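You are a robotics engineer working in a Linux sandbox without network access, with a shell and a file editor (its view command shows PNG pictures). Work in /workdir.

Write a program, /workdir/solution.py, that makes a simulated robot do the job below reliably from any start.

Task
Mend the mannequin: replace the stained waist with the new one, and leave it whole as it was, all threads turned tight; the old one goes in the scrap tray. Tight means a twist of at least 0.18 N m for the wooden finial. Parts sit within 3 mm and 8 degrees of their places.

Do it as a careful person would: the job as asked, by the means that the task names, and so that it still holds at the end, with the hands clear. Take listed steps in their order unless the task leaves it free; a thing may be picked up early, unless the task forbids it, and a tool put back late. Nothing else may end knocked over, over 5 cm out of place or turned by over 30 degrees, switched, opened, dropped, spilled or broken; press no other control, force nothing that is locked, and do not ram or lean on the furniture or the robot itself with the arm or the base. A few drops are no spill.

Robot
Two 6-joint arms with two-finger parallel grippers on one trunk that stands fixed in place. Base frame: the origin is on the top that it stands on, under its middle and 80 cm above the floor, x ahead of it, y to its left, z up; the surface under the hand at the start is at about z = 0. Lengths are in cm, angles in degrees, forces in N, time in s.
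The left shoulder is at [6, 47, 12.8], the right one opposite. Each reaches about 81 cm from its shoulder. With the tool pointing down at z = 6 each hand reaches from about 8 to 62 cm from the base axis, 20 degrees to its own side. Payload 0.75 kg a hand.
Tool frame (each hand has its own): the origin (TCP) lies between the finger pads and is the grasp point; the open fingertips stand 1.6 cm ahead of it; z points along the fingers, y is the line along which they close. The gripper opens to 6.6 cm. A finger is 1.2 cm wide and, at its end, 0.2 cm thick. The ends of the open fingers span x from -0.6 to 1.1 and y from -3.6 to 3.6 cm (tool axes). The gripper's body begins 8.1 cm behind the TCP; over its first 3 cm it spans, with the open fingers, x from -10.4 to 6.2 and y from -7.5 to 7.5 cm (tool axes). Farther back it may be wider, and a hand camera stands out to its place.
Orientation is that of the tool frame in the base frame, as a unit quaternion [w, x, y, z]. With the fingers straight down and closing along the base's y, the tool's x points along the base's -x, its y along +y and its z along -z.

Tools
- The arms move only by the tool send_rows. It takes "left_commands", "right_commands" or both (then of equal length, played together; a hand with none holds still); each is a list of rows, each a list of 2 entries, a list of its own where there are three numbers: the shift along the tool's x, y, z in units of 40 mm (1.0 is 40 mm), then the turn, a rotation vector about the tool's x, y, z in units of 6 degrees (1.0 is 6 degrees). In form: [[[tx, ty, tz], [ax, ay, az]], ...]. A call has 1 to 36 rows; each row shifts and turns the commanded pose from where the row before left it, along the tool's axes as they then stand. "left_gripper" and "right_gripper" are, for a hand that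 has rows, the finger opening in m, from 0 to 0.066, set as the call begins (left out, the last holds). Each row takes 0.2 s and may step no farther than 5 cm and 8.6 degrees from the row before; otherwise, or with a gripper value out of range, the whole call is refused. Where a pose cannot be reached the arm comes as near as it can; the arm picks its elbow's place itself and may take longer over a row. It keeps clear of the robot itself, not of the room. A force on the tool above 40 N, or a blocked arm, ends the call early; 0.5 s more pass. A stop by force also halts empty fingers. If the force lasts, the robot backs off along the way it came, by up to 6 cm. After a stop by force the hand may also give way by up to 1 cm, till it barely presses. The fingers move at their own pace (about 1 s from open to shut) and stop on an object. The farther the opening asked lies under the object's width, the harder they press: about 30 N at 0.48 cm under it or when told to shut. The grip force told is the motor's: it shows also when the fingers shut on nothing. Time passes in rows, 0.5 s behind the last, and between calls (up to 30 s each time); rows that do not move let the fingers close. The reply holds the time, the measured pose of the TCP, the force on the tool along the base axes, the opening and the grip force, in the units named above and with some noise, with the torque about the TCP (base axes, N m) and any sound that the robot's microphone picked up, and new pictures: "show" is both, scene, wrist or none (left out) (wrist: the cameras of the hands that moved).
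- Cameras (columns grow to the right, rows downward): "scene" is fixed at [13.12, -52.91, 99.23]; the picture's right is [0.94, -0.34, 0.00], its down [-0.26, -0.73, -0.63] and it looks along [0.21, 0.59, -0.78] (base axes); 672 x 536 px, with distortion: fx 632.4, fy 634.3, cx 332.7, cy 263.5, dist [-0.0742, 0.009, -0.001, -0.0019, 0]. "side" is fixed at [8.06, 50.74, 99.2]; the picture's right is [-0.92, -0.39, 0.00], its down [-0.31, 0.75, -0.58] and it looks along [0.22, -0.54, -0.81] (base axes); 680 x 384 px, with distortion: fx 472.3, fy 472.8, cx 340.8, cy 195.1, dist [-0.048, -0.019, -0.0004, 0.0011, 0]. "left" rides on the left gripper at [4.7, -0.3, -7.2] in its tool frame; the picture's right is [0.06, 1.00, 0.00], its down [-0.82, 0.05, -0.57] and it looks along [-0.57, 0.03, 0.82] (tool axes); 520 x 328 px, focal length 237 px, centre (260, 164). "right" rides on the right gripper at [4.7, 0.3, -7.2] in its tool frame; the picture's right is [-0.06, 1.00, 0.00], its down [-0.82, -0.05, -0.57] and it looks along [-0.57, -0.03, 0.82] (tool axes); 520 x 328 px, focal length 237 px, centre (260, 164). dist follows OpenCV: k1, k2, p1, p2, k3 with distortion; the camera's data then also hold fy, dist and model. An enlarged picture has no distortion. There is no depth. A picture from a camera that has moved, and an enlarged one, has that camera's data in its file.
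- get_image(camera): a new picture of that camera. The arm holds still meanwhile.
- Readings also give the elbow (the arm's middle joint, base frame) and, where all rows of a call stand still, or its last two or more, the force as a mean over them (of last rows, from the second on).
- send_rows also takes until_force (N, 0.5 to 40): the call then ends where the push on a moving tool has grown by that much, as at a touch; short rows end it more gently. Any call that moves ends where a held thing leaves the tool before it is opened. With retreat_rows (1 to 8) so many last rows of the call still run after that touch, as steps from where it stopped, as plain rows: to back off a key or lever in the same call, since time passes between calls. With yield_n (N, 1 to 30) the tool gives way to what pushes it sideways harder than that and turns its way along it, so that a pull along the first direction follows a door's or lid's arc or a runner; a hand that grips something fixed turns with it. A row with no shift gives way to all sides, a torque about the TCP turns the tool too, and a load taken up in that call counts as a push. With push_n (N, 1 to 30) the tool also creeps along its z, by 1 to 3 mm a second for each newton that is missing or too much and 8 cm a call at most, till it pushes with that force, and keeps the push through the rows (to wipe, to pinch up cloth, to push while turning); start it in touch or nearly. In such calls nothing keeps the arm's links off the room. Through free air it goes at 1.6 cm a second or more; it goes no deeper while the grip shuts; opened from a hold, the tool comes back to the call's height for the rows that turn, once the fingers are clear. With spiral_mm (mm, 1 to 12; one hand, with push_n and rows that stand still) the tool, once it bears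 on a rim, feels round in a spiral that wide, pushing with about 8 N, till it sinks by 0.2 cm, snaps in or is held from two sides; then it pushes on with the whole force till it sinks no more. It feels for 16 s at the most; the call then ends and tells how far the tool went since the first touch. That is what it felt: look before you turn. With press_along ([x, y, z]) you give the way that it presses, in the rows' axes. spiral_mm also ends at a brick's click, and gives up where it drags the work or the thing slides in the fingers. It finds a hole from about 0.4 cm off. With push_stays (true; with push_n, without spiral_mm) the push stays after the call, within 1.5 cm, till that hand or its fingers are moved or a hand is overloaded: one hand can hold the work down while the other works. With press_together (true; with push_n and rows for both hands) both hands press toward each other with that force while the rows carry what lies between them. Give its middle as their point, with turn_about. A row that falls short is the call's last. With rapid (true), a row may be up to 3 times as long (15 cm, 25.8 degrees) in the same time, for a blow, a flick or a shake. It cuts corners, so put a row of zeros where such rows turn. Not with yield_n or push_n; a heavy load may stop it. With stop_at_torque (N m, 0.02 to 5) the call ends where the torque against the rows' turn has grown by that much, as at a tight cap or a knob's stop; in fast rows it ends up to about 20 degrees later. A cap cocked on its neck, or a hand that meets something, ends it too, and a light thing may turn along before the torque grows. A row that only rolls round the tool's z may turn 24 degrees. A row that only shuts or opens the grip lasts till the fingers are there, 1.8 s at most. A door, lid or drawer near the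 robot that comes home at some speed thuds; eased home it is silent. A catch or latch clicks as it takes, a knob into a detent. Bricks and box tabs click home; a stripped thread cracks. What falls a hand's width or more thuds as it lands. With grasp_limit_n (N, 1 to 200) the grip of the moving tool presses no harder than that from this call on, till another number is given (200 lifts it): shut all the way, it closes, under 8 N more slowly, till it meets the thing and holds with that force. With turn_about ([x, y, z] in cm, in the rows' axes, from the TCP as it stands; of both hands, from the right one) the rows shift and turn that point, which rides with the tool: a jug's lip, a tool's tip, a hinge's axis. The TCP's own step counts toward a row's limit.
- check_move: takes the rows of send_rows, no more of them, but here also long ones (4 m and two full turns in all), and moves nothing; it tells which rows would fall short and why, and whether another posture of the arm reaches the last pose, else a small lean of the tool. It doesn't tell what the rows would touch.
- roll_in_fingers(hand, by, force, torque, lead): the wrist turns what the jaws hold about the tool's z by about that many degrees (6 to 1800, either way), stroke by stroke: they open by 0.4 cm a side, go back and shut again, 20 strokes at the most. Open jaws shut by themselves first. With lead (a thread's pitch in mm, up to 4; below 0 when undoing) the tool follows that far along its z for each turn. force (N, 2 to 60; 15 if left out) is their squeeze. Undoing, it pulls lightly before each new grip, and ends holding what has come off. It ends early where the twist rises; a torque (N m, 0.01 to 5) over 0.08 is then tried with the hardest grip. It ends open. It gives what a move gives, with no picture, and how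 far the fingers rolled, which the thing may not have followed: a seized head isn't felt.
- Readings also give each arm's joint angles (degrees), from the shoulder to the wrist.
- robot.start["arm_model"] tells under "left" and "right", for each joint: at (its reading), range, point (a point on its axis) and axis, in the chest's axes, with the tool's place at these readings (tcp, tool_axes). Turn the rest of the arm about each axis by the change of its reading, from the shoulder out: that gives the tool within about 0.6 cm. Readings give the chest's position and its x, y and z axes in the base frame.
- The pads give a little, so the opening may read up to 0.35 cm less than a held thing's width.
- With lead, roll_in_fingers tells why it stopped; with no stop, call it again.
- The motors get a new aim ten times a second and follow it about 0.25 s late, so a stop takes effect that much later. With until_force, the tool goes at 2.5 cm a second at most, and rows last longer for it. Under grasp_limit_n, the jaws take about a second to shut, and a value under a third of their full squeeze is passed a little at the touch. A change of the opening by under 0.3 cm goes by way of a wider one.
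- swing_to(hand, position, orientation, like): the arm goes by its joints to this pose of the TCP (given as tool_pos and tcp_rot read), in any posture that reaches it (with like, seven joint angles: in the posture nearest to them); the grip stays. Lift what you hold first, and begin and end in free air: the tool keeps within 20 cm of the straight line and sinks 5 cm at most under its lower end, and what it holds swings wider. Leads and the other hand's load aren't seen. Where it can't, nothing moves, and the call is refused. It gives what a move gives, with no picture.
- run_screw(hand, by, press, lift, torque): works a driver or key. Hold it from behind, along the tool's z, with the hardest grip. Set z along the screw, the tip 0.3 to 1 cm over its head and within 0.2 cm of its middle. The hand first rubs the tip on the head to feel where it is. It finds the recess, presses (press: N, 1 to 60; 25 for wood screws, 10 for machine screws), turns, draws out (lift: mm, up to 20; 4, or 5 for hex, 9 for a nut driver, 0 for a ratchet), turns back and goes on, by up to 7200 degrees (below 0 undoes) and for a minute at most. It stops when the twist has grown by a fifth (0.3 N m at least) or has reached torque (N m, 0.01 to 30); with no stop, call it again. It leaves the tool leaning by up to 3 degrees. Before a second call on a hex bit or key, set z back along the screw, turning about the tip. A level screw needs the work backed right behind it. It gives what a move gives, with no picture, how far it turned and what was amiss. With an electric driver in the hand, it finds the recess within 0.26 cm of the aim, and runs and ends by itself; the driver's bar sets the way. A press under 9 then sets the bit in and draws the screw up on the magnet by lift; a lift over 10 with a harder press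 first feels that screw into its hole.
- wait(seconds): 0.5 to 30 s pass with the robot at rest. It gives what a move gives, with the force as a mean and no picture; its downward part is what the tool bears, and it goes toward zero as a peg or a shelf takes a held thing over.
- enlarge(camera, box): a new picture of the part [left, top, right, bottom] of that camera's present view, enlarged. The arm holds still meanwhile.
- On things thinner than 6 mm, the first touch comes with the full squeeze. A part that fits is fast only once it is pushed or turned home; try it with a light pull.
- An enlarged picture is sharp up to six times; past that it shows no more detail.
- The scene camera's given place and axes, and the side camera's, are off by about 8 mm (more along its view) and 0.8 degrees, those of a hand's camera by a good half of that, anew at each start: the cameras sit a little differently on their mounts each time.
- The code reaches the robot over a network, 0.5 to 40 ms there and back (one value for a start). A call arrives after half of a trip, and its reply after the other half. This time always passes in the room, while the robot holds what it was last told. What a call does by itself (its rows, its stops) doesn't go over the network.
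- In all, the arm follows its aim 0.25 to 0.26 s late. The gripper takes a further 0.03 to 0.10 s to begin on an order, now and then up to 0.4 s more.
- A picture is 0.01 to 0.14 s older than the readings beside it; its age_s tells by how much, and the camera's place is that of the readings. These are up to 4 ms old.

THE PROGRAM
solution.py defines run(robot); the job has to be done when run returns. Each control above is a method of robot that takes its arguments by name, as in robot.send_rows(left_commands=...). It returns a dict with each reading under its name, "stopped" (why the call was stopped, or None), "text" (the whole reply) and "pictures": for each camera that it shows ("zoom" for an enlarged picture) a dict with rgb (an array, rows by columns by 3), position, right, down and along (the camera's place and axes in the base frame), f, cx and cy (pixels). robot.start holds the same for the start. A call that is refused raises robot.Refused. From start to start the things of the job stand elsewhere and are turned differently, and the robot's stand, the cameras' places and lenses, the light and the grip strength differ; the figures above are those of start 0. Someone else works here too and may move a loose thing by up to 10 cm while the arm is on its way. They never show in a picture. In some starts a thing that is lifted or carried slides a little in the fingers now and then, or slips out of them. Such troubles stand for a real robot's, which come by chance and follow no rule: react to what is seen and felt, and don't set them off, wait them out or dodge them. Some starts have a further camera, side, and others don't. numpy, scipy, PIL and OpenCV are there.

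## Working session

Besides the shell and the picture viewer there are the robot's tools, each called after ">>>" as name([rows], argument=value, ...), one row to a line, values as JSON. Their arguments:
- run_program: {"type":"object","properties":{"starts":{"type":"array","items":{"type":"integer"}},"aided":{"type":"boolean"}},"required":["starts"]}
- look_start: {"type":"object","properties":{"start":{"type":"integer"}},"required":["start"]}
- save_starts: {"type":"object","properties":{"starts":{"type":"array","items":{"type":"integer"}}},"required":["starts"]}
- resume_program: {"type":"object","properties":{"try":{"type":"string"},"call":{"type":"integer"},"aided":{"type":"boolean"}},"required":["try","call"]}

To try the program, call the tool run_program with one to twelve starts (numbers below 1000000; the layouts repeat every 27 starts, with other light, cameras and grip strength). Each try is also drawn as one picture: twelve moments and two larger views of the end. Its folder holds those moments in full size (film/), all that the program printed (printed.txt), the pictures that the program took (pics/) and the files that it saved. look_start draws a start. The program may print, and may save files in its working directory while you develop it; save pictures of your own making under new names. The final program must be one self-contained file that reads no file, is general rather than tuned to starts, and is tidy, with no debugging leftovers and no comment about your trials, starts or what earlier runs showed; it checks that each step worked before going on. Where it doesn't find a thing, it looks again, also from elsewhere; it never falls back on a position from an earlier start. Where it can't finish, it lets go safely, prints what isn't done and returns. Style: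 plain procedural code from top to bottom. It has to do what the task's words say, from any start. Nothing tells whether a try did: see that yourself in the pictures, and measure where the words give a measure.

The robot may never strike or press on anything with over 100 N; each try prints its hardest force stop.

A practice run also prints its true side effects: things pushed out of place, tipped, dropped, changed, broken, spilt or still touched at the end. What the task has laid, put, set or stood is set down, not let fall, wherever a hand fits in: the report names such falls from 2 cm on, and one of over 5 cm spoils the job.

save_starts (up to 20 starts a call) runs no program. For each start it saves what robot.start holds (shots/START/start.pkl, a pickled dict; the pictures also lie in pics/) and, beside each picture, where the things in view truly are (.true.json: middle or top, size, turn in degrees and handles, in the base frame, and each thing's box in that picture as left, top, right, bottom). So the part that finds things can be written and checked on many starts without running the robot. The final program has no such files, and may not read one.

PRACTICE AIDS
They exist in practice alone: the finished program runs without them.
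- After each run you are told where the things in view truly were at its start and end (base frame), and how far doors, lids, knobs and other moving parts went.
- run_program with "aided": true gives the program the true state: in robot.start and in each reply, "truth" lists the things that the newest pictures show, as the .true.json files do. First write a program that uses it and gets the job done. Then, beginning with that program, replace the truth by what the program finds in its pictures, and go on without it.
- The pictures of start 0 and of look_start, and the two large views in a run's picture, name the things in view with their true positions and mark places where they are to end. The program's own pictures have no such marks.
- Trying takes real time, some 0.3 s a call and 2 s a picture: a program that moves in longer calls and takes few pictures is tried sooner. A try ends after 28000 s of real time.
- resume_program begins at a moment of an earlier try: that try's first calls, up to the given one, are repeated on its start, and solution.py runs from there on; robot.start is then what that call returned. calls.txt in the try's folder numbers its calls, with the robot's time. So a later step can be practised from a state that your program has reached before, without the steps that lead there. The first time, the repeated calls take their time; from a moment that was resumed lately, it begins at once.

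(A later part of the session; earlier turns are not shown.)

>>> run_program(starts=[189,208,214,197], aided=true)

```text
start 189: the program ran to its end; ended at 1331 s after 709 calls; force stops 0; side effects: none; picture: runs/035_start189/film.png
truly, at the start (base frame, cm): mannequin stand middle [32.0, -4.0, 13.0], turned -90.0 degrees; hip section middle [32.0, -4.0, 7.8], turned -90.0 degrees; waist middle [48.0, -23.3, 2.0], turned 91.0 degrees; bust section middle [31.8, -4.0, 17.3], turned -90.0 degrees; shoulder section middle [32.0, -4.0, 21.2], turned -90.0 degrees; neck section middle [32.0, -4.0, 23.7], turned -90.0 degrees; wooden finial middle [32.0, -4.0, 26.5], turned -90.0 degrees; stained waist middle [32.0, -4.0, 12.8], turned -90.0 degrees; scrap tray top [36.0, 18.0, 0.4], turned -90.0 degrees; yellow tailor chalk middle [37.6, -56.2, 0.4], turned -70.0 degrees; green tape measure middle [25.6, -61.0, 0.2], its own corners [[21.7, -54.7, 0.0], [27.1, -51.8, 0.0], [25.3, -52.3, 0.0], [19.9, -55.3, 0.0]], 97% lying open; curved ruler middle [47.7, 42.6, 0.1], turned -97.0 degrees; pattern weight middle [38.0, -68.0, 2.0], turned -90.0 degrees; spare part board middle [36.0, -25.0, 0.7], turned -90.0 degrees; scrap tray middle [36.0, 18.0, 1.5], turned -90.0 degrees; pattern weight middle [40.0, -76.5, 2.0], turned -90.0 degrees
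truly, at the end (base frame, cm): mannequin stand middle [32.0, -4.0, 13.0], turned -90.0 degrees; hip section middle [32.0, -4.0, 7.8], turned -90.0 degrees; waist middle [32.0, -3.9, 12.8], turned -91.0 degrees; bust section middle [31.7, -3.9, 17.3], turned -90.0 degrees; shoulder section middle [32.0, -3.9, 21.2], turned -90.0 degrees; neck section middle [32.0, -4.0, 23.7], turned -90.0 degrees; wooden finial middle [32.0, -4.0, 26.5], turned 82.0 degrees; stained waist middle [36.4, 18.3, 2.4], turned 1.0 degrees; scrap tray top [36.1, 17.9, 0.4], turned -90.0 degrees; yellow tailor chalk middle [37.6, -56.2, 0.4], turned -70.0 degrees; pattern weight middle [38.0, -68.0, 2.0], turned -90.0 degrees; curved ruler middle [47.7, 42.6, 0.1], turned -97.0 degrees; pattern weight middle [51.0, -75.0, 2.0], turned -90.0 degrees; pattern weight middle [40.0, -76.5, 2.0], turned -90.0 degrees; green tape measure middle [25.6, -61.0, 0.2], its own corners [[21.7, -54.7, 0.0], [27.1, -51.8, 0.0], [25.3, -52.3, 0.0], [19.9, -55.3, 0.0]], 97% lying open; spare part board middle [36.0, -25.0, 0.7], turned -90.0 degrees
The mannequin is mended.
0 | setbacks:

start 208: the program ran to its end; ended at 670 s after 438 calls; force stops 0; side effects: none; picture: runs/035_start208/film.png
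truly, at the start (base frame, cm): mannequin stand middle [21.3, -6.9, 13.0], turned -109.0 degrees; hip section middle [21.3, -6.9, 7.8], turned -109.0 degrees; waist middle [49.2, -7.5, 2.0], turned 119.0 degrees; bust section middle [21.0, -6.8, 17.3], turned -109.0 degrees; shoulder section middle [21.3, -6.9, 21.2], turned -109.0 degrees; neck section middle [21.3, -6.9, 23.7], turned -109.0 degrees; wooden finial middle [21.3, -6.9, 26.5], turned -109.0 degrees; stained waist middle [21.3, -6.9, 12.8], turned -109.0 degrees; scrap tray top [36.0, 18.0, 0.4], turned -90.0 degrees; yellow tailor chalk middle [37.6, -56.2, 0.4], turned -70.0 degrees; green tape measure middle [25.6, -61.0, 0.2], its own corners [[21.7, -54.7, 0.0], [27.1, -51.8, 0.0], [25.3, -52.3, 0.0], [19.9, -55.3, 0.0]], 97% lying open; curved ruler middle [47.7, 42.6, 0.1], turned -97.0 degrees; pattern weight middle [38.0, -68.0, 2.0], turned -90.0 degrees; spare part board middle [36.0, -25.0, 0.7], turned -90.0 degrees; scrap tray middle [36.0, 18.0, 1.5], turned -90.0 degrees; pattern weight middle [40.0, -76.5, 2.0], turned -90.0 degrees
truly, at the end (base frame, cm): mannequin stand middle [21.3, -6.9, 13.0], turned -109.0 degrees; hip section middle [21.3, -6.9, 7.8], turned -109.0 degrees; waist middle [45.0, -1.4, 2.0], turned 90.0 degrees; bust section middle [21.0, -6.8, 17.3], turned -109.0 degrees; shoulder section middle [21.3, -6.9, 21.2], turned -109.0 degrees; neck section middle [21.3, -6.9, 23.7], turned -109.0 degrees; wooden finial middle [21.3, -6.9, 26.5], turned -109.0 degrees; stained waist middle [21.3, -6.9, 12.8], turned -109.0 degrees; scrap tray top [36.0, 18.0, 0.4], turned -90.0 degrees; yellow tailor chalk middle [37.6, -56.2, 0.4], turned -70.0 degrees; pattern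 weight middle [38.0, -68.0, 2.0], turned -90.0 degrees; curved ruler middle [47.7, 42.6, 0.1], turned -97.0 degrees; pattern weight middle [51.0, -75.0, 2.0], turned -90.0 degrees; pattern weight middle [40.0, -76.5, 2.0], turned -90.0 degrees; green tape measure middle [25.6, -61.0, 0.2], its own corners [[21.7, -54.7, 0.0], [27.1, -51.8, 0.0], [25.3, -52.3, 0.0], [19.9, -55.3, 0.0]], 97% lying open; spare part board middle [36.0, -25.0, 0.7], turned -90.0 degrees
None
1 | setbacks: | something is in the way of the new waist

start 214: the program ran to its end; ended at 390 s after 205 calls; force stops 0; side effects: none; picture: runs/035_start214/film.png
truly, at the start (base frame, cm): mannequin stand middle [22.7, 7.8, 13.0], turned -90.0 degrees; hip section middle [22.7, 7.8, 7.8], turned -90.0 degrees; waist middle [46.8, -3.6, 2.0], turned 168.0 degrees; bust section middle [22.4, 7.8, 17.3], turned -90.0 degrees; shoulder section middle [22.7, 7.8, 21.2], turned -90.0 degrees; neck section middle [22.7, 7.8, 23.7], turned -90.0 degrees; wooden finial middle [22.7, 7.8, 26.5], turned -90.0 degrees; stained waist middle [22.7, 7.8, 12.8], turned -90.0 degrees; scrap tray top [36.0, 28.0, 0.4], turned -90.0 degrees; green tape measure middle [25.6, -51.0, 0.2], its own corners [[21.7, -44.7, 0.0], [27.1, -41.8, 0.0], [25.3, -42.3, 0.0], [19.9, -45.3, 0.0]], 97% lying open; yellow tailor chalk middle [37.6, -46.2, 0.4], turned -70.0 degrees; pattern weight middle [38.0, -58.0, 2.0], turned -90.0 degrees; curved ruler middle [47.7, 52.6, 0.1], turned -97.0 degrees; scrap tray middle [36.0, 28.0, 1.5], turned -90.0 degrees; pattern weight middle [40.0, -66.5, 2.0], turned -90.0 degrees; pattern weight middle [51.0, -65.0, 2.0], turned -90.0 degrees
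truly, at the end (base frame, cm): mannequin stand middle [22.7, 7.8, 13.0], turned -90.0 degrees; hip section middle [22.7, 7.8, 7.8], turned -90.0 degrees; waist middle [53.8, -2.2, 2.0], turned -90.0 degrees; bust section middle [22.4, 7.8, 17.3], turned -90.0 degrees; shoulder section middle [22.7, 7.8, 21.2], turned -90.0 degrees; neck section middle [22.7, 7.8, 23.7], turned -90.0 degrees; wooden finial middle [22.7, 7.8, 26.5], turned -90.0 degrees; stained waist middle [22.7, 7.8, 12.8], turned -90.0 degrees; scrap tray top [36.0, 28.0, 0.4], turned -90.0 degrees; curved ruler middle [47.7, 52.6, 0.1], turned -97.0 degrees; pattern weight middle [51.0, -65.0, 2.0], turned -90.0 degrees; pattern weight middle [38.0, -58.0, 2.0], turned -90.0 degrees; pattern weight middle [40.0, -66.5, 2.0], turned -90.0 degrees; yellow tailor chalk middle [37.6, -46.2, 0.4], turned -70.0 degrees; green tape measure middle [25.6, -51.0, 0.2], its own corners [[21.7, -44.7, 0.0], [27.1, -41.8, 0.0], [25.3, -42.3, 0.0], [19.9, -45.3, 0.0]], 97% lying open; scrap tray middle [36.0, 28.0, 1.5], turned -90.0 degrees
None
10 | setbacks: | there is no way to move the new waist

start 197: the program ran to its end; ended at 722 s after 480 calls; force stops 0; side effects: none; picture: runs/035_start197/film.png
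truly, at the start (base frame, cm): mannequin stand middle [28.2, -4.5, 13.0], turned -87.0 degrees; hip section middle [28.2, -4.5, 7.8], turned -87.0 degrees; waist middle [25.9, -21.4, 2.0], turned 102.0 degrees; bust section middle [27.9, -4.5, 17.3], turned -87.0 degrees; shoulder section middle [28.2, -4.5, 21.2], turned -87.0 degrees; neck section middle [28.2, -4.5, 23.7], turned -87.0 degrees; wooden finial middle [28.2, -4.5, 26.5], turned -87.0 degrees; stained waist middle [28.2, -4.5, 12.8], turned -87.0 degrees; scrap tray top [36.0, 18.0, 0.4], turned -90.0 degrees; yellow tailor chalk middle [37.6, -56.2, 0.4], turned -70.0 degrees; curved ruler middle [47.7, 42.6, 0.1], turned -97.0 degrees; green tape measure middle [25.6, -61.0, 0.2], its own corners [[21.7, -54.7, 0.0], [27.1, -51.8, 0.0], [25.3, -52.3, 0.0], [19.9, -55.3, 0.0]], 97% lying open; pattern weight middle [38.0, -68.0, 2.0], turned -90.0 degrees; spare part board middle [36.0, -25.0, 0.7], turned -90.0 degrees; scrap tray middle [36.0, 18.0, 1.5], turned -90.0 degrees; pattern weight middle [40.0, -76.5, 2.0], turned -90.0 degrees
truly, at the end (base frame, cm): mannequin stand middle [28.2, -4.5, 13.0], turned -87.0 degrees; hip section middle [28.2, -4.5, 7.8], turned -87.0 degrees; waist middle [47.7, 1.4, 2.0], turned 90.0 degrees; bust section middle [27.9, -4.5, 17.3], turned -87.0 degrees; shoulder section middle [28.2, -4.5, 21.2], turned -87.0 degrees; neck section middle [28.2, -4.5, 23.7], turned -87.0 degrees; wooden finial middle [28.2, -4.5, 26.5], turned -87.0 degrees; stained waist middle [28.2, -4.5, 12.8], turned -87.0 degrees; scrap tray top [36.0, 18.0, 0.4], turned -90.0 degrees; yellow tailor chalk middle [37.6, -56.2, 0.4], turned -70.0 degrees; pattern weight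 middle [38.0, -68.0, 2.0], turned -90.0 degrees; curved ruler middle [47.7, 42.6, 0.1], turned -97.0 degrees; pattern weight middle [51.0, -75.0, 2.0], turned -90.0 degrees; pattern weight middle [40.0, -76.5, 2.0], turned -90.0 degrees; green tape measure middle [25.6, -61.0, 0.2], its own corners [[21.7, -54.7, 0.0], [27.1, -51.8, 0.0], [25.3, -52.3, 0.0], [19.9, -55.3, 0.0]], 97% lying open; spare part board middle [36.0, -25.0, 0.7], turned -90.0 degrees
None
0 | setbacks:
```

```bash
cd /workdir; ls; ls v; ls runs | tail -20; cat build.sh; wc -l dev/p*.py; for d in runs/035_start*; do echo == $d; grep -E 'PLACARD|FAR|BACK|SETBACK' $d/log.txt | head -40; done
```

```text
build.sh
dev
mont.py
pics
runs
shots
solution.py
start0
v
a.png
b.png
c10.txt
c11.txt
case_10_10.pkl
case_12_11.pkl
case_23_10.pkl
case_24_14.pkl
case_25_15.pkl
case_26_13.pkl
case_2_12.pkl
case_5_11.pkl
case_5_13.pkl
case_8_13.pkl
case_9_15.pkl
cases.pkl
dev_backup_0210
dev_backup_0350
dev_backup_0750
final_027.py
final_034.py
k3_0.txt
k3_14.txt
k3_21.txt
k3_7.txt
m0.png
m1.png
m1.txt
m2.png
m2.txt
m_0.txt
m_10.txt
m_11.txt
m_14.txt
mm_10.txt
mm_11.txt
mock.txt
sc0.pkl
sc1.pkl
033_start179
033_start180
033_start194
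033_start195
034_start181
034_start182
034_start183
034_start184
034_start185
034_start186
034_start187
034_start188
034_start189
034_start190
034_start191
034_start192
035_start189
035_start197
035_start208
035_start214
#!/bin/sh
cd /workdir/dev; cat p0_head.py p1_shapes.py p2_vision.py p3_kin.py p4_motion.py p5_plan.py p6_look.py p7_job.py "$@" > ../solution.py
   99 dev/p0_head.py
  100 dev/p1_shapes.py
  375 dev/p2_vision.py
   48 dev/p3_kin.py
  126 dev/p4_motion.py
  331 dev/p5_plan.py
  343 dev/p6_look.py
  413 dev/p7_job.py
   22 dev/probe.py
   11 dev/probe2.py
 1868 total
== runs/035_start189
== runs/035_start197
[34 t71] PLACARD [58.58 -3.88  0.28] [-0.11 30.05  0.24]
[73 t123] FAR -4.4 -8 90 True [ 54.69 -11.76   0.  ] new waist [53.8, -12.1, 2.0] y90.0 t0
[107 t179] BACK new waist [45.6, -12.2, 2.0] y90.0 t0
[108 t179] PLACARD [58.59 -3.89  0.27] [-0.12 30.07  0.22]
[183 t287] FAR -5 8 150 True [54.12  3.91  0.  ] new waist [53.3, 3.5, 2.0] y149.0 t0
[220 t346] BACK new waist [45.7, -0.6, 2.0] y90.0 t0
[221 t346] PLACARD [58.59 -3.88  0.27] [-0.11 30.04  0.24]
[260 t396] FAR -1 -28 60 True [ 58.06 -31.87   0.07] new waist [57.2, -32.0, 2.0] y60.0 t0
[294 t448] BACK new waist [47.7, -32.2, 2.0] y59.0 t0
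[295 t448] PLACARD [58.6  -3.89  0.26] [-0.11 30.05  0.22]
[334 t501] FAR -5.2 -15 0 True [ 53.88 -18.97   0.08] new waist [53.1, -19.3, 2.0] y0.0 t0
[368 t557] BACK new waist [45.8, -12.2, 2.0] y89.0 t0
[369 t557] PLACARD [58.59 -3.89  0.27] [-0.12 30.05  0.22]
[442 t658] FAR -4.5 18 70 True [54.39 14.06  0.  ] new waist [53.6, 13.6, 2.0] y70.0 t0
[477 t716] BACK new waist [47.7, 1.4, 2.0] y90.0 t0
== runs/035_start208
[31 t54] PLACARD [57.39 -4.41  0.12] [ 0.25 29.86 -0.14]
[72 t112] FAR -4.4 -8 90 True [ 53.44 -12.07   0.  ] new waist [54.1, -11.3, 2.0] y90.0 t0
[106 t166] BACK new waist [45.2, -10.9, 2.0] y90.0 t0
[107 t166] PLACARD [57.35 -4.44  0.14] [ 0.22 29.81 -0.19]
[146 t217] FAR -5 8 150 True [52.78  3.71  0.  ] new waist [53.3, 4.4, 2.0] y150.0 t0
[181 t272] BACK new waist [45.0, -1.2, 2.0] y90.0 t0
[182 t272] PLACARD [57.39 -4.41  0.13] [ 0.26 29.82 -0.17]
[227 t324] FAR -1 -28 60 True [ 57.09 -32.69   0.  ] new waist [57.7, -31.4, 2.0] y60.0 t0
[262 t388] BACK new waist [49.3, -31.1, 2.0] y60.0 t0
[263 t388] PLACARD [57.37 -4.42  0.13] [ 0.22 29.87 -0.18]
[304 t448] FAR -5.2 -15 0 True [ 52.75 -19.16   0.  ] new waist [53.5, -18.4, 2.0] y1.0 t0
[337 t502] BACK new waist [45.2, -13.0, 2.0] y90.0 t0
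[338 t502] PLACARD [57.38 -4.42  0.12] [ 0.22 29.85 -0.16]
[391 t577] SETBACK something is in the way of the new waist ['far', 'move', 'put_down']
== runs/035_start214
[31 t54] PLACARD [57.    5.04  0.47] [-0.   30.15 -0.06]
[105 t163] FAR -4.4 -8 90 True [53.12 -3.03  0.06] new waist [53.8, -2.2, 2.0] y-90.0 t0
[105 t163] SETBACK there is no way to move the new waist ['far', 'move', 'plan_move', 'plan_leg']
[105 t163] SETBACK there is no way to move the new waist ['far', 'move', 'plan_move']
[123 t209] PLACARD [57.    5.04  0.47] [ 0.   30.15 -0.04]
[125 t209] SETBACK there is no way to move the new waist ['far', 'move', 'plan_move', 'plan_leg']
[125 t209] SETBACK there is no way to move the new waist ['far', 'move', 'plan_move']
[143 t254] PLACARD [57.01  5.04  0.47] [ 0.   30.14 -0.04]
[145 t254] SETBACK there is no way to move the new waist ['far', 'move', 'plan_move', 'plan_leg']
[145 t254] SETBACK there is no way to move the new waist ['far', 'move', 'plan_move']
[163 t297] PLACARD [57.01  5.04  0.47] [-0.   30.15 -0.04]
[165 t297] SETBACK there is no way to move the new waist ['far', 'move', 'plan_move', 'plan_leg']
[165 t297] SETBACK there is no way to move the new waist ['far', 'move', 'plan_move']
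[183 t342] PLACARD [57.    5.05  0.47] [ 0.   30.12 -0.03]
[185 t342] SETBACK there is no way to move the new waist ['far', 'move', 'plan_move', 'plan_leg']
[185 t342] SETBACK there is no way to move the new waist ['far', 'move', 'plan_move']
```

```bash
cd /workdir; cat dev/p0_head.py dev/p1_shapes.py dev/p5_plan.py
```

```text
"""Mends the mannequin: its stained waist is changed for the new one.

The finial is unscrewed, the sections above the waist are lifted off the post and set on the bare table, and the
stained waist goes into the scrap tray. Then the new waist and the sections go back, and the finial is screwed tight.
Things are found by fitting their outlines to the pictures, and each arm learns its own error from how its camera
shows the mannequin.
"""
import cv2
import numpy as np
from scipy.sparse.csgraph import dijkstra
from scipy.spatial.transform import Rotation

UP = np.array([0.0, 0.0, 1.0])


class Setback(Exception):
    """A step did not go as it should."""


# ---------------------------------------------------------------- poses (4 x 4, cm and degrees)

def turn(vector):
    return Rotation.from_rotvec(np.radians(np.array(vector, float))).as_matrix()


def turn_of(matrix):
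    return np.degrees(Rotation.from_matrix(matrix).as_rotvec())


def pose(place=(0, 0, 0), axes=np.eye(3)):
    result = np.eye(4)
    result[:3, :3], result[:3, 3] = axes, place
    return result


def upright(x, y, z, yaw):
    return pose([x, y, z], turn([0, 0, yaw]))


def shifted(frame, shift):
    return pose(frame[:3, 3] + shift, frame[:3, :3])


def inverse(frame):
    return pose(-frame[:3, :3].T @ frame[:3, 3], frame[:3, :3].T)


def carry(frame, points):
    return np.asarray(points, float) @ frame[:3, :3].T + frame[:3, 3]


def unit(vector):
    return vector / (np.linalg.norm(vector, axis=-1, keepdims=True) + 1e-12)


def wrap(angle):
    return (angle + 180) % 360 - 180


def heading(vector):
    return np.degrees(np.arctan2(vector[1], vector[0]))


def yaw_of(frame):
    return heading(frame[:3, 0])


def tilt_of(frame):
    return np.degrees(np.arccos(np.clip(frame[2, 2], -1, 1)))


def levelled(frame, pivot):
    """The frame set upright about one of its points."""
    axes = turn([0, 0, yaw_of(frame)])
    return pose(carry(frame, pivot) - axes @ pivot, axes)


def offset(frame, other):
    """The shift and the turn that take the other pose to this one."""
    return np.r_[frame[:3, 3] - other[:3, 3], turn_of(frame[:3, :3] @ other[:3, :3].T)]


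def gap(one, other):
    """The distance and the angle between two poses."""
    return np.linalg.norm(offset(one, other).reshape(2, 3), axis=1)


def between(start, end, step, angle=6):
    """Evenly spaced poses on the straight way from one pose to another, the first left out."""
    count = int(np.ceil(max(1, *gap(start, end) / [step, angle])))
    whole = offset(end, start)
    return [stepped(start, share * whole, start[:3, 3]) for share in np.arange(1, count + 1) / count]


def stepped(frame, step, pivot):
    """The frame turned by step[3:] about the pivot and shifted by step[:3]."""
    axes = turn(step[3:])
    return pose(pivot + step[:3] - axes @ pivot, axes) @ frame


# ---------------------------------------------------------------- the things' shapes

EDGE, CREASE, SEAM, TAPE = range(4)
SEAMS = [(-90, TAPE)] + [(angle, SEAM) for angle in (0, 180, -127.5, -52.5, 52.5, 127.5)]
FINGERTIP = 1.6
COLOURS = {
    "cloth": [(-1.6, 1), (0.14, 0.37), (0.03, 0.17)],
    "stained": [(-2.0, 1), (0.24, 0.65), (0.05, 0.26)],
    "wood": [(-2.4, -0.5), (0.25, 1.1), (0.17, 0.66)],
    "red": [(-2.0, 0.3), (0.55, 2), (0.66, 2)],
    "black": [(-4, -0.85), (-0.2, 0.3), (-0.15, 0.2)],
    "bare": [(-0.8, 0.5), (-0.13, 0.12), (-0.08, 0.07)],
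}


def corners(half_x, half_y, z):
    return np.array([(half_x, half_y, z), (-half_x, half_y, z), (-half_x, -half_y, z), (half_x, -half_y, z)])


def rectangle(half_x, half_y, z, normal):
    points = corners(half_x, half_y, z)
    return [(points[i - 1], points[i], normal, normal) for i in range(4)]


def bar(*levels):
    """The edges of a bar through rectangles (half sizes and height), each with the normals of its two faces."""
    rims = [corners(*level) for level in levels]
    faces = [[unit(np.cross(low[i] - low[i - 1], high[i] - low[i])) for i in range(4)]
             for low, high in zip(rims, rims[1:])]
    faces = [[-UP] * 4] + faces + [[UP] * 4]
    edges = [(rim[i - 1], rim[i], below[i], above[i])
             for rim, below, above in zip(rims, faces, faces[1:]) for i in range(4)]
    return edges + [(low[i - 1], high[i - 1], face[i], face[i - 1])
                    for low, high, face in zip(rims, rims[1:], faces[1:]) for i in range(4)]


def ringed(rings, colour):
    """A shape from its rings: height, half length, half depth, offset toward the back.

    Its blocks (middle and half sizes, with round ends) enclose it."""
    rings = np.array(rings, float)
    blocks = [(0, (low[3] + high[3]) / 2, (low[0] + high[0]) / 2, *np.maximum(low, high)[1:3], (high[0] - low[0]) / 2)
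              for low, high in zip(rings, rings[1:])]
    shape = {"rings": rings, "blocks": blocks, "size": (*rings[:, 1:3].max(0), rings[-1, 0])}
    return {**shape, "colour": colour} if colour else shape


def section(rings, colour="cloth"):
    bore = rectangle(0.74, 0.49, 0, -UP) + rectangle(0.74, 0.49, rings[-1][0], UP)
    return {**ringed(rings, colour), "seams": SEAMS, "edges": bore}


def turned(profile, colour):
    return ringed([(z, radius, radius, 0) for z, radius in profile], colour)


def open_box(half_x, half_y, height, colour):
    walls = [(side * half_x, 0, height / 2, 0.2, half_y, height / 2) for side in (1, -1)]
    walls += [(0, side * half_y, height / 2, half_x, 0.2, height / 2) for side in (1, -1)]
    return {"edges": bar((half_x - 0.15, half_y - 0.15, 0.1), (half_x - 0.05, half_y - 0.05, height)),
            "colour": colour, "blocks": walls, "size": (half_x, half_y, height)}


def post_above(low):
    """The shapes that show of the stand's post above a height: the bar with its taper, and the stud."""
    stud = turned([(24.8, 0.28), (25.88, 0.28), (POST_TOP, 0.2)], None)
    post = {"edges": bar((0.7, 0.45, low), (0.7, 0.45, 24.05), (0.3, 0.3, 24.8))[4:] if low < 24 else [],
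            "blocks": [(0, 0, 12.4, 0.8, 0.6, 12.4)]}
    return [post, stud]


def fingers(opening):
    """The outline of the fingertips in the tool's frame."""
    edges = []
    for side in (1, -1):
        tips = np.array([(1.36, 1.23, -0.73), (0.92, 0.02, 1.6), (-0.06, -0.01, 1.51), (-1.3, 0.35, -1.95)])
        tips[:, 1] = side * (tips[:, 1] + opening / 2)
        edges += [(tips[i], tips[i + 1], UP, -UP) for i in range(3)]
    return {"edges": edges}


WAIST = [(0, 3.83, 2.72, 0), (1.55, 3.28, 2.38, 0), (2.56, 3.3, 2.38, 0), (4, 3.58, 2.47, 0)]
SHAPES = {
    "base": turned([(0, 7.18), (0.82, 7.17), (1, 6.2), (1.3, 4.6), (1.8, 2)], "black"),
    "hip": section([(0, 4.63, 3.11, 0), (2.28, 4.87, 3.37, 0), (4.31, 4.52, 3.08, 0), (6, 3.83, 2.72, 0)]),
    "stained waist": section(WAIST, "stained"),
    "new waist": section(WAIST),
    "bust": section([(0, 3.6, 2.47, 0), (1.5, 4.02, 2.66, -0.13), (2.62, 4.25, 2.95, -0.36), (5, 4.57, 2.46, 0)]),
    "shoulder": section([(0, 4.56, 2.47, 0), (1.6, 5.27, 2.04, 0), (2.8, 1.81, 1.6, 0)]),
    "neck": section([(0, 1.81, 1.6, 0), (0.88, 1.5, 1.48, 0), (2.2, 1.45, 1.45, 0)]),
    "finial": turned([(0, 1.45), (1.33, 1.45), (1.74, 1.31), (2.2, 0.55), (2.48, 0.56), (2.76, 0.74),
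                      (3.15, 0.6), (3.4, 0.13)], "wood"),
    "tray": open_box(7.5, 6, 3, "red"),
    "placard": {"edges": bar((0.02, 21.3, 0), (0.02, 21.3, 30.3)), "blocks": [(0.5, 0, 15.2, 0.5, 21.8, 15.6)]},
}
SEAT = {"hip": 4.8, "stained waist": 10.8, "new waist": 10.8, "bust": 14.8, "shoulder": 19.8, "neck": 22.6,
        "finial": 24.8}
POST_TOP = 26.0


# ---------------------------------------------------------------- where things are, and room for the arms

THINGS = {}  # the poses of what stands on the table
STACK = {}  # the heights of the parts on the stand's post
TABLE_GRID = (85, 54)
TABLE = np.array([(7.0 + column, row - 42.0, 0.0) for row, column in np.ndindex(TABLE_GRID)])
PARKING = np.all((np.abs(TABLE - [34, 0, 0]) <= [16, 32, 0]) & (TABLE % 2 == 0), 1)
TRUNK = {"blocks": [(0, 0, 50, 4.5, 4.5, 50), (0, 0, 6, 6, 6, 6), (6, 47, 8, 11, 11, 8), (6, -47, 8, 11, 11, 8)]}
FRONT_LIMIT, WINDOW_LIMIT = 57, 68  # how far out the hands go before the placard is found, and after
HAND_BALLS = np.array([(0.5, 3.6, 0.7, 0.8), (0.5, -3.6, 0.7, 0.8), (0.3, 4.4, -2, 1.5), (0.3, -4.4, -2, 1.5),
                       (0, 5, -5.5, 2), (0, -5, -5.5, 2), (4.9, 0, -7.6, 1.5), (3, 0, -10.5, 2.5),
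                       (0, 5.3, -9.8, 2.3), (0, -5.3, -9.8, 2.3), (0, 0, -10.5, 3), (-5, 0, -10.3, 2.3),
                       (-8.5, 0, -10.2, 2.1), (0, 0, -15, 3.5)])
GRIP_HEIGHT = {"finial": 1.1, "neck": 1.25, "shoulder": 1.25, "bust": 2.9, "stained waist": 2.4, "new waist": 2.4}
ROUND = ("finial", "neck")
HOVER = 8
FLIP = upright(0, 0, 0, 180)


def frame_of(name):
    return THINGS[name] if name in THINGS else shifted(THINGS["stand"], STACK[name] * UP)


def forget(name):
    THINGS.pop(name, None)
    STACK.pop(name, None)


def body_of(name, without=None):
    """A thing as shapes with their poses in it; the stand counts with the parts on it."""
    if name != "stand":
        return [(SHAPES[name], np.eye(4))]
    top = max(height + SHAPES[part]["size"][2] for part, height in STACK.items())
    return [(shape, np.eye(4)) for shape in post_above(top) + [SHAPES["base"]]] + [
        (SHAPES[part], pose(height * UP)) for part, height in STACK.items() if part != without]


def solids(without=None):
    """The shapes of all known things but one, with their poses."""
    return [(shape, frame @ place) for name, frame in THINGS.items() if name != without
            for shape, place in body_of(name, without)]


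def obstacles(without=None):
    blocks = [(inverse(frame @ pose(block[:3])), block[3:])
              for shape, frame in solids(without) + [(TRUNK, np.eye(4))] for block in shape["blocks"]]
    return tuple(map(np.array, zip(*blocks)))


def distances(points, blocks):
    """How far each point lies from the nearest block."""
    frames, halves = blocks
    local = np.abs(np.einsum("bij,pj->pbi", frames[:, :3, :3], points) + frames[:, :3, 3])
    radius = halves[:, :2].min(1)
    aside = np.linalg.norm(np.maximum(local[..., :2] - halves[:, :2] + radius[:, None], 0), axis=-1) - radius
    above = local[..., 2] - halves[:, 2]
    return np.where((aside > 0) & (above > 0), np.hypot(aside, above), np.maximum(aside, above)).min(1)


def arm_balls(hand, joints, held=None):
    """The middles and radii of balls that enclose the hand, the forearm and what is held."""
    error = ARMS[hand]["error"]
    elbow, wrist, tool = arm_chain(hand, joints + error[:6])
    balls = [np.c_[carry(tool, HAND_BALLS[:, :3]), HAND_BALLS[:, 3]],
             np.c_[np.linspace(wrist, elbow, 7), np.full(7, 4)]]
    if held:
        length, depth, height = SHAPES[held[0]]["size"]
        middles = [(x * (length - depth), 0, max(height / 2, depth - 0.5)) for x in (-1, 0, 1)]
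        balls.append(np.c_[carry(tool @ held[1], middles), np.full(3, depth + 0.3)])
    balls = np.concatenate(balls)
    return balls[:, :3] + error[6:], balls[:, 3]


def room(hand, joints, blocks, held=None):
    """The least distance of the arm, and of what it holds, from the things and the table."""
    points, radii = arm_balls(hand, joints, held)
    limit = WINDOW_LIMIT if "placard" in THINGS else FRONT_LIMIT
    return min((distances(points, blocks) - radii).min(), (points[:, 2] - radii)[2:].min(),
               (limit + 0.3 * points[:, 2] - points[:, 0] - radii).min())


def leeway(joints):
    """How many degrees the joints have left to their limits."""
    return -1 if joints is None else np.minimum(joints - JOINT_LOW, JOINT_HIGH - joints).min()


def ease(hand, tools, blocks, held=None):
    """How comfortably (up to 30) the arm takes all these tool poses; 0 if it cannot."""
    postures = []
    for tool in tools:
        postures.append(posture_for(hand, tool))
        if leeway(postures[-1]) <= 0 or any(np.abs(postures[-1] - other).max() < 10 for other in ARMS[hand]["barred"]):
            return 0
    least = min(room(hand, joints, blocks, held) for joints in postures)
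    return 0 if least < 0.3 else min(20, *map(leeway, postures)) * min(1.5, 0.5 + least / 2)


def best_pose(hands, tools):
    """The hand and the pose that it takes most comfortably; the earlier poses are preferred."""
    blocks = obstacles()
    choices = [(min(15, ease(hand, [tool], blocks, ARMS[hand]["held"])), hand, tool)
               for tool in tools for hand in hands]
    best = max(choices, key=lambda choice: choice[0])
    if best[0] == 0:
        raise Setback("no pose to look from is within reach")
    return best[1:]


def strides(start, end):
    """How many rows it takes from one posture to another."""
    return np.max(np.abs(end - start) / [4, 4, 5, 7, 7, 7], -1)


def joint_path(start, end):
    return list(np.linspace(start, end, int(strides(start, end)) + 2)[1:])


def postures_above(hand, tool):
    """Postures with the tool raised to several heights, drawn toward the shoulder where it has to be."""
    inward = unit((shoulder_of(hand) - tool[:3, 3]) * [1, 1, 0])
    found = []
    for height, least in ((20, 0), (30, 0), (40, 0), (tool[2, 3] + 4, 8), (36, 12)):
        higher = (posture_for(hand, shifted(tool, (height - tool[2, 3]) * UP + pull * inward))
                  for pull in range(least, 25, 4))
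        if height > tool[2, 3]:
            found += [joints for joints in higher if leeway(joints) > 0][:1]
    return found


def is_clear(hand, start, end, blocks):
    """Whether the arm keeps its distance on the way between two postures; near a tight end less will do."""
    held, path = ARMS[hand]["held"], joint_path(start, end)
    first, last = (room(hand, joints, blocks, held) - 0.4 for joints in (start, end))
    return all(room(hand, joints, blocks, held) > min(2.5, first + 0.2 * done, last + 0.2 * (len(path) - done))
               for done, joints in enumerate(path, 1))


def travel(robot, hand, goal):
    """Takes the arm by its joints to a pose, on the shortest way that keeps clear of the things."""
    arm, side, blocks, end = ARMS[hand], SIDE[hand], obstacles(), posture_for(hand, goal)
    if end is None:
        raise Setback("a pose is out of reach")
    stops = postures_above(hand, tool_of(hand)) + postures_above(hand, goal)
    stops += [joints_for(hand, tool_pose([x, y * side, z], bearing * side, 30))
              for x in (16, 26, 38) for y in (14, 30) for z in (24, 38) for bearing in (-35, -90)]
    stops = [joints for joints in stops if leeway(joints) > 0 and room(hand, joints, blocks, arm["held"]) > 2]
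    stops = np.array([arm["joints"], end] + stops)
    lengths = strides(stops[:, None], stops[None]) + 2
    while True:
        following = dijkstra(lengths, indices=1, return_predecessors=True)[1]
        if following[0] < 0:
            arm["barred"].append(end)
            raise Setback("there is no free way for the " + hand + " arm")
        legs = [(0, following[0])]
        while legs[-1][1] != 1:
            legs.append((legs[-1][1], following[legs[-1][1]]))
        blocked = [(i, j) for i, j in legs if not is_clear(hand, stops[i], stops[j], blocks)]
        if not blocked:
            break
        for i, j in blocked:
            lengths[i, j] = lengths[j, i] = np.inf
    check_aim(hand)
    expect_free(follow(robot, hand, [joints for i, j in legs for joints in joint_path(stops[i], stops[j])]))


def rest(robot, hand):
    """Takes the arm aside, where it hides nothing."""
    goal = tool_pose([47, 57 * SIDE[hand], 14], 14 * SIDE[hand], 0)
    if gap(tool_of(hand), goal)[0] > 4:
        travel(robot, hand, goal)


def make_room_for(robot, hand):
    for other in SIDE:
        if other != hand:
            rest(robot, other)


# ---------------------------------------------------------------- choosing grips and places

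def grip_point(name):
    rings, height = SHAPES[name]["rings"], GRIP_HEIGHT[name]
    return np.array([0, np.interp(height, rings[:, 0], rings[:, 3]), height])


def grips_for(name):
    """The ways to hold a part: the hand, how well the way is liked and the tool's pose in the part's frame.

    Sections are held across their depth; the round parts can be held from any side."""
    leans = {20: 0.9, 45: 0.3, 60: 0.25} if name == "finial" else {45: 1, 58: 0.93, 32: 0.93, 12: 0.83}
    bearings = range(0, 360, 45 if name in ROUND else 180)
    return [(hand, liking * (0.3 if name == "neck" and bearing % 180 else 1),
             tool_pose(grip_point(name), bearing, lean))
            for lean, liking in leans.items() for hand in SIDE for bearing in bearings]


def over_post(frame):
    return np.linalg.norm(frame[:2, 3] - THINGS["stand"][:2, 3]) < 2


def raised(frame):
    """Where a part is clear of the post, or of its neighbours on the table."""
    height = POST_TOP + 2.5 if over_post(frame) else 7.5 + 2.5 * (1 - frame[2, 2])
    return shifted(frame, (height - frame[2, 3]) * UP)


def tipped(name, angle):
    """A part's pose on the table when it is tipped by this angle about its length."""
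    frame = pose(axes=turn([angle, 0, 0]))
    return shifted(frame, -carry(frame, SHAPES[name]["size"][2] / 2 * UP) * [1, 1, 0]
                   - carry(frame, skin(SHAPES[name]))[:, 2].min() * UP)


def has_fallen(frame):
    return tilt_of(frame) > 25


def usable(grips, frame, blocks):
    """The grips by which a part can be taken from, or set at, this pose, each with its ease; the best first."""
    rated = []
    for way in grips:
        hand, liking, grip = way
        tool = frame @ grip
        tools = [tool, backed(tool, HOVER / 2), backed(tool, HOVER), between(tool, raised(frame) @ grip, 6)[0],
                 raised(frame) @ grip]
        line = np.linspace(shoulder_of(hand), frame[:3, 3], 20) - THINGS["stand"][:3, 3]
        passing = 1 if over_post(frame) else min(1, np.linalg.norm(line[:-2, :2], axis=1).min() / 15) ** 2
        rated.append((ease(hand, tools, blocks) * passing * liking, way))
    return sorted((entry for entry in rated if entry[0] > 0), key=lambda entry: -entry[0])


def parking_places(name, near, bare):
    """Places on the bare table with room round them for the part and the fingers, the best first."""
    length = SHAPES[name]["size"][0]
    chosen = PARKING & (bare > length + 1.5)
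    places = TABLE[chosen]
    around = distances(places + UP, obstacles(name)) - length
    cost = 0.15 * np.linalg.norm(places - near, axis=1) - np.minimum(around, 8) - 2 * np.minimum(bare[chosen], 6.5)
    return places[around > 1.5][np.argsort(cost[around > 1.5])]


def plan_parking(name, takes, gives, near, bare, resting=np.eye(4)):
    """A place on the table that a part can be set at by one of the takes, and taken from by one of the gives."""
    blocks, best = obstacles(name), (0, None, None)
    for place in parking_places(name, near, bare)[:100]:
        for yaw in range(0, 360, 30):
            frame = upright(*place, yaw) @ resting
            leg = usable(takes, frame, blocks)
            onward = usable(gives, frame, blocks) if leg and gives else leg
            if onward and min(leg[0][0], onward[0][0]) > best[0]:
                best = min(leg[0][0], onward[0][0]), leg[0][1], frame
        if best[0] and best[0] > 16 * best[1][1]:
            break
    return best


def plan_leg(name, goals, bare):
    """The grip and the end pose for a part: one of the goals, or else a place on the table on the way."""
    blocks, grips = obstacles(name), grips_for(name)
    takes = usable(grips, frame_of(name), blocks)
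    direct = [(min(taking, giving), way, goal) for taking, way in takes for goal in goals
              for giving, _ in usable([way], goal, blocks)]
    best = max(direct, key=lambda choice: choice[0], default=(0,))
    gives = {id(way): (rating, way) for goal in goals[:3] for rating, way in usable(grips, goal, blocks)}
    gives = sorted(gives.values(), key=lambda entry: -entry[0])
    for share in (0.6, 0.1):
        if takes and best[0] <= 6:
            firsts, seconds = ([way for rating, way in rated if rating > share * rated[0][0]]
                               for rated in (takes, gives))
            rating, way, place = plan_parking(name, firsts[:4], seconds, frame_of(name)[:3, 3], bare)
            for taking, taken in takes:
                if taken is way and min(rating, taking) > best[0]:
                    best = min(rating, taking), way, place
    if best[0] == 0:
        raise Setback("there is no way to move the " + name)
    return best[1:]


def righting_grips(name, tilt, yaw):
    """For a part tipped about its axis at that yaw: grips to turn it, the tilt to leave it at, and grips to shift it.

    A lying section is rolled about its length till it settles the rest of the way by itself.
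    All else swings by a quarter turn about the line between the pads."""
    if name in ROUND or tilt == 180:
        turning = [tool_pose(grip_point(name), yaw - 90, tilt - lean) for lean in (45, 35, 55)]
        shifting = [tool_pose(grip_point(name), yaw - 90 + aside, tilt - lean)
                    for lean in (0, 25, -25) for aside in ((0, 25, -25) if name in ROUND else (0,))]
        left_at = tilt - 90
    else:
        _, depth, height = SHAPES[name]["size"]
        top = upright(0, 0, 0, yaw) @ pose([0, depth - 1.5, height / 2], turn([-90, 0, 0]))
        turning, shifting = ([top @ tool_pose([0, 0, 0], 0, lean) for lean in leans] for leans in ((0,), (25, -25)))
        left_at = 45 if name == "shoulder" else 34
    turning, shifting = ([(hand, 1, grip @ roll) for grip in grips for roll in (np.eye(4), FLIP) for hand in SIDE]
                         for grips in (turning, shifting))
    return turning, left_at, shifting


def plan_righting(name, bare):
    """The grip and the end pose that turn a fallen part toward upright, or lay it where that can be done."""
    frame, blocks = THINGS[name], obstacles(name)
    if tilt_of(frame) > 145:
        tilt, yaws = 180, range(90, 360, 90 if name in ROUND else 180)
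    else:
        tilt, up = 90, heading(frame[2, :3]) - 90
        yaws = [up if name in ROUND else 180 * round(up / 180)]
    choices = [(yaw, *righting_grips(name, tilt, yaw)) for yaw in yaws]
    plans = [(yaw, turning, left_at, []) for yaw, turning, left_at, _ in choices]
    plans += [(yaw, shifting, tilt_of(frame), turning) for yaw, turning, _, shifting in choices]
    for least in (3, 0):
        for yaw, grips, left_at, gives in plans:
            takes = [way for rating, way in usable(grips, frame, blocks) if rating > least][:4]
            resting = tipped(name, left_at) @ upright(0, 0, 0, -yaw)
            rating, way, goal = plan_parking(name, takes, gives, frame[:3, 3], bare, resting)
            if rating > least:
                return way, goal
    raise Setback("there is no way to stand up the " + name)


def plan_move(name, goals, bare):
    """The part to take, the grip and the end pose: for this part if it can be had, else for a neighbour in its way."""
    spans = {other: gap(frame_of(other), frame_of(name))[0] for other in SEAT
             if other in THINGS and other not in (name, "stained waist")}
    neighbours = [(other, []) for other in sorted(spans, key=spans.get) if spans[other] < 13]
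    for part, ends in [(name, goals)] + neighbours:
        try:
            return part, *(plan_righting(part, bare) if has_fallen(frame_of(part)) else plan_leg(part, ends, bare))
        except Setback:
            continue
    raise Setback("there is no way to move the " + name)
```

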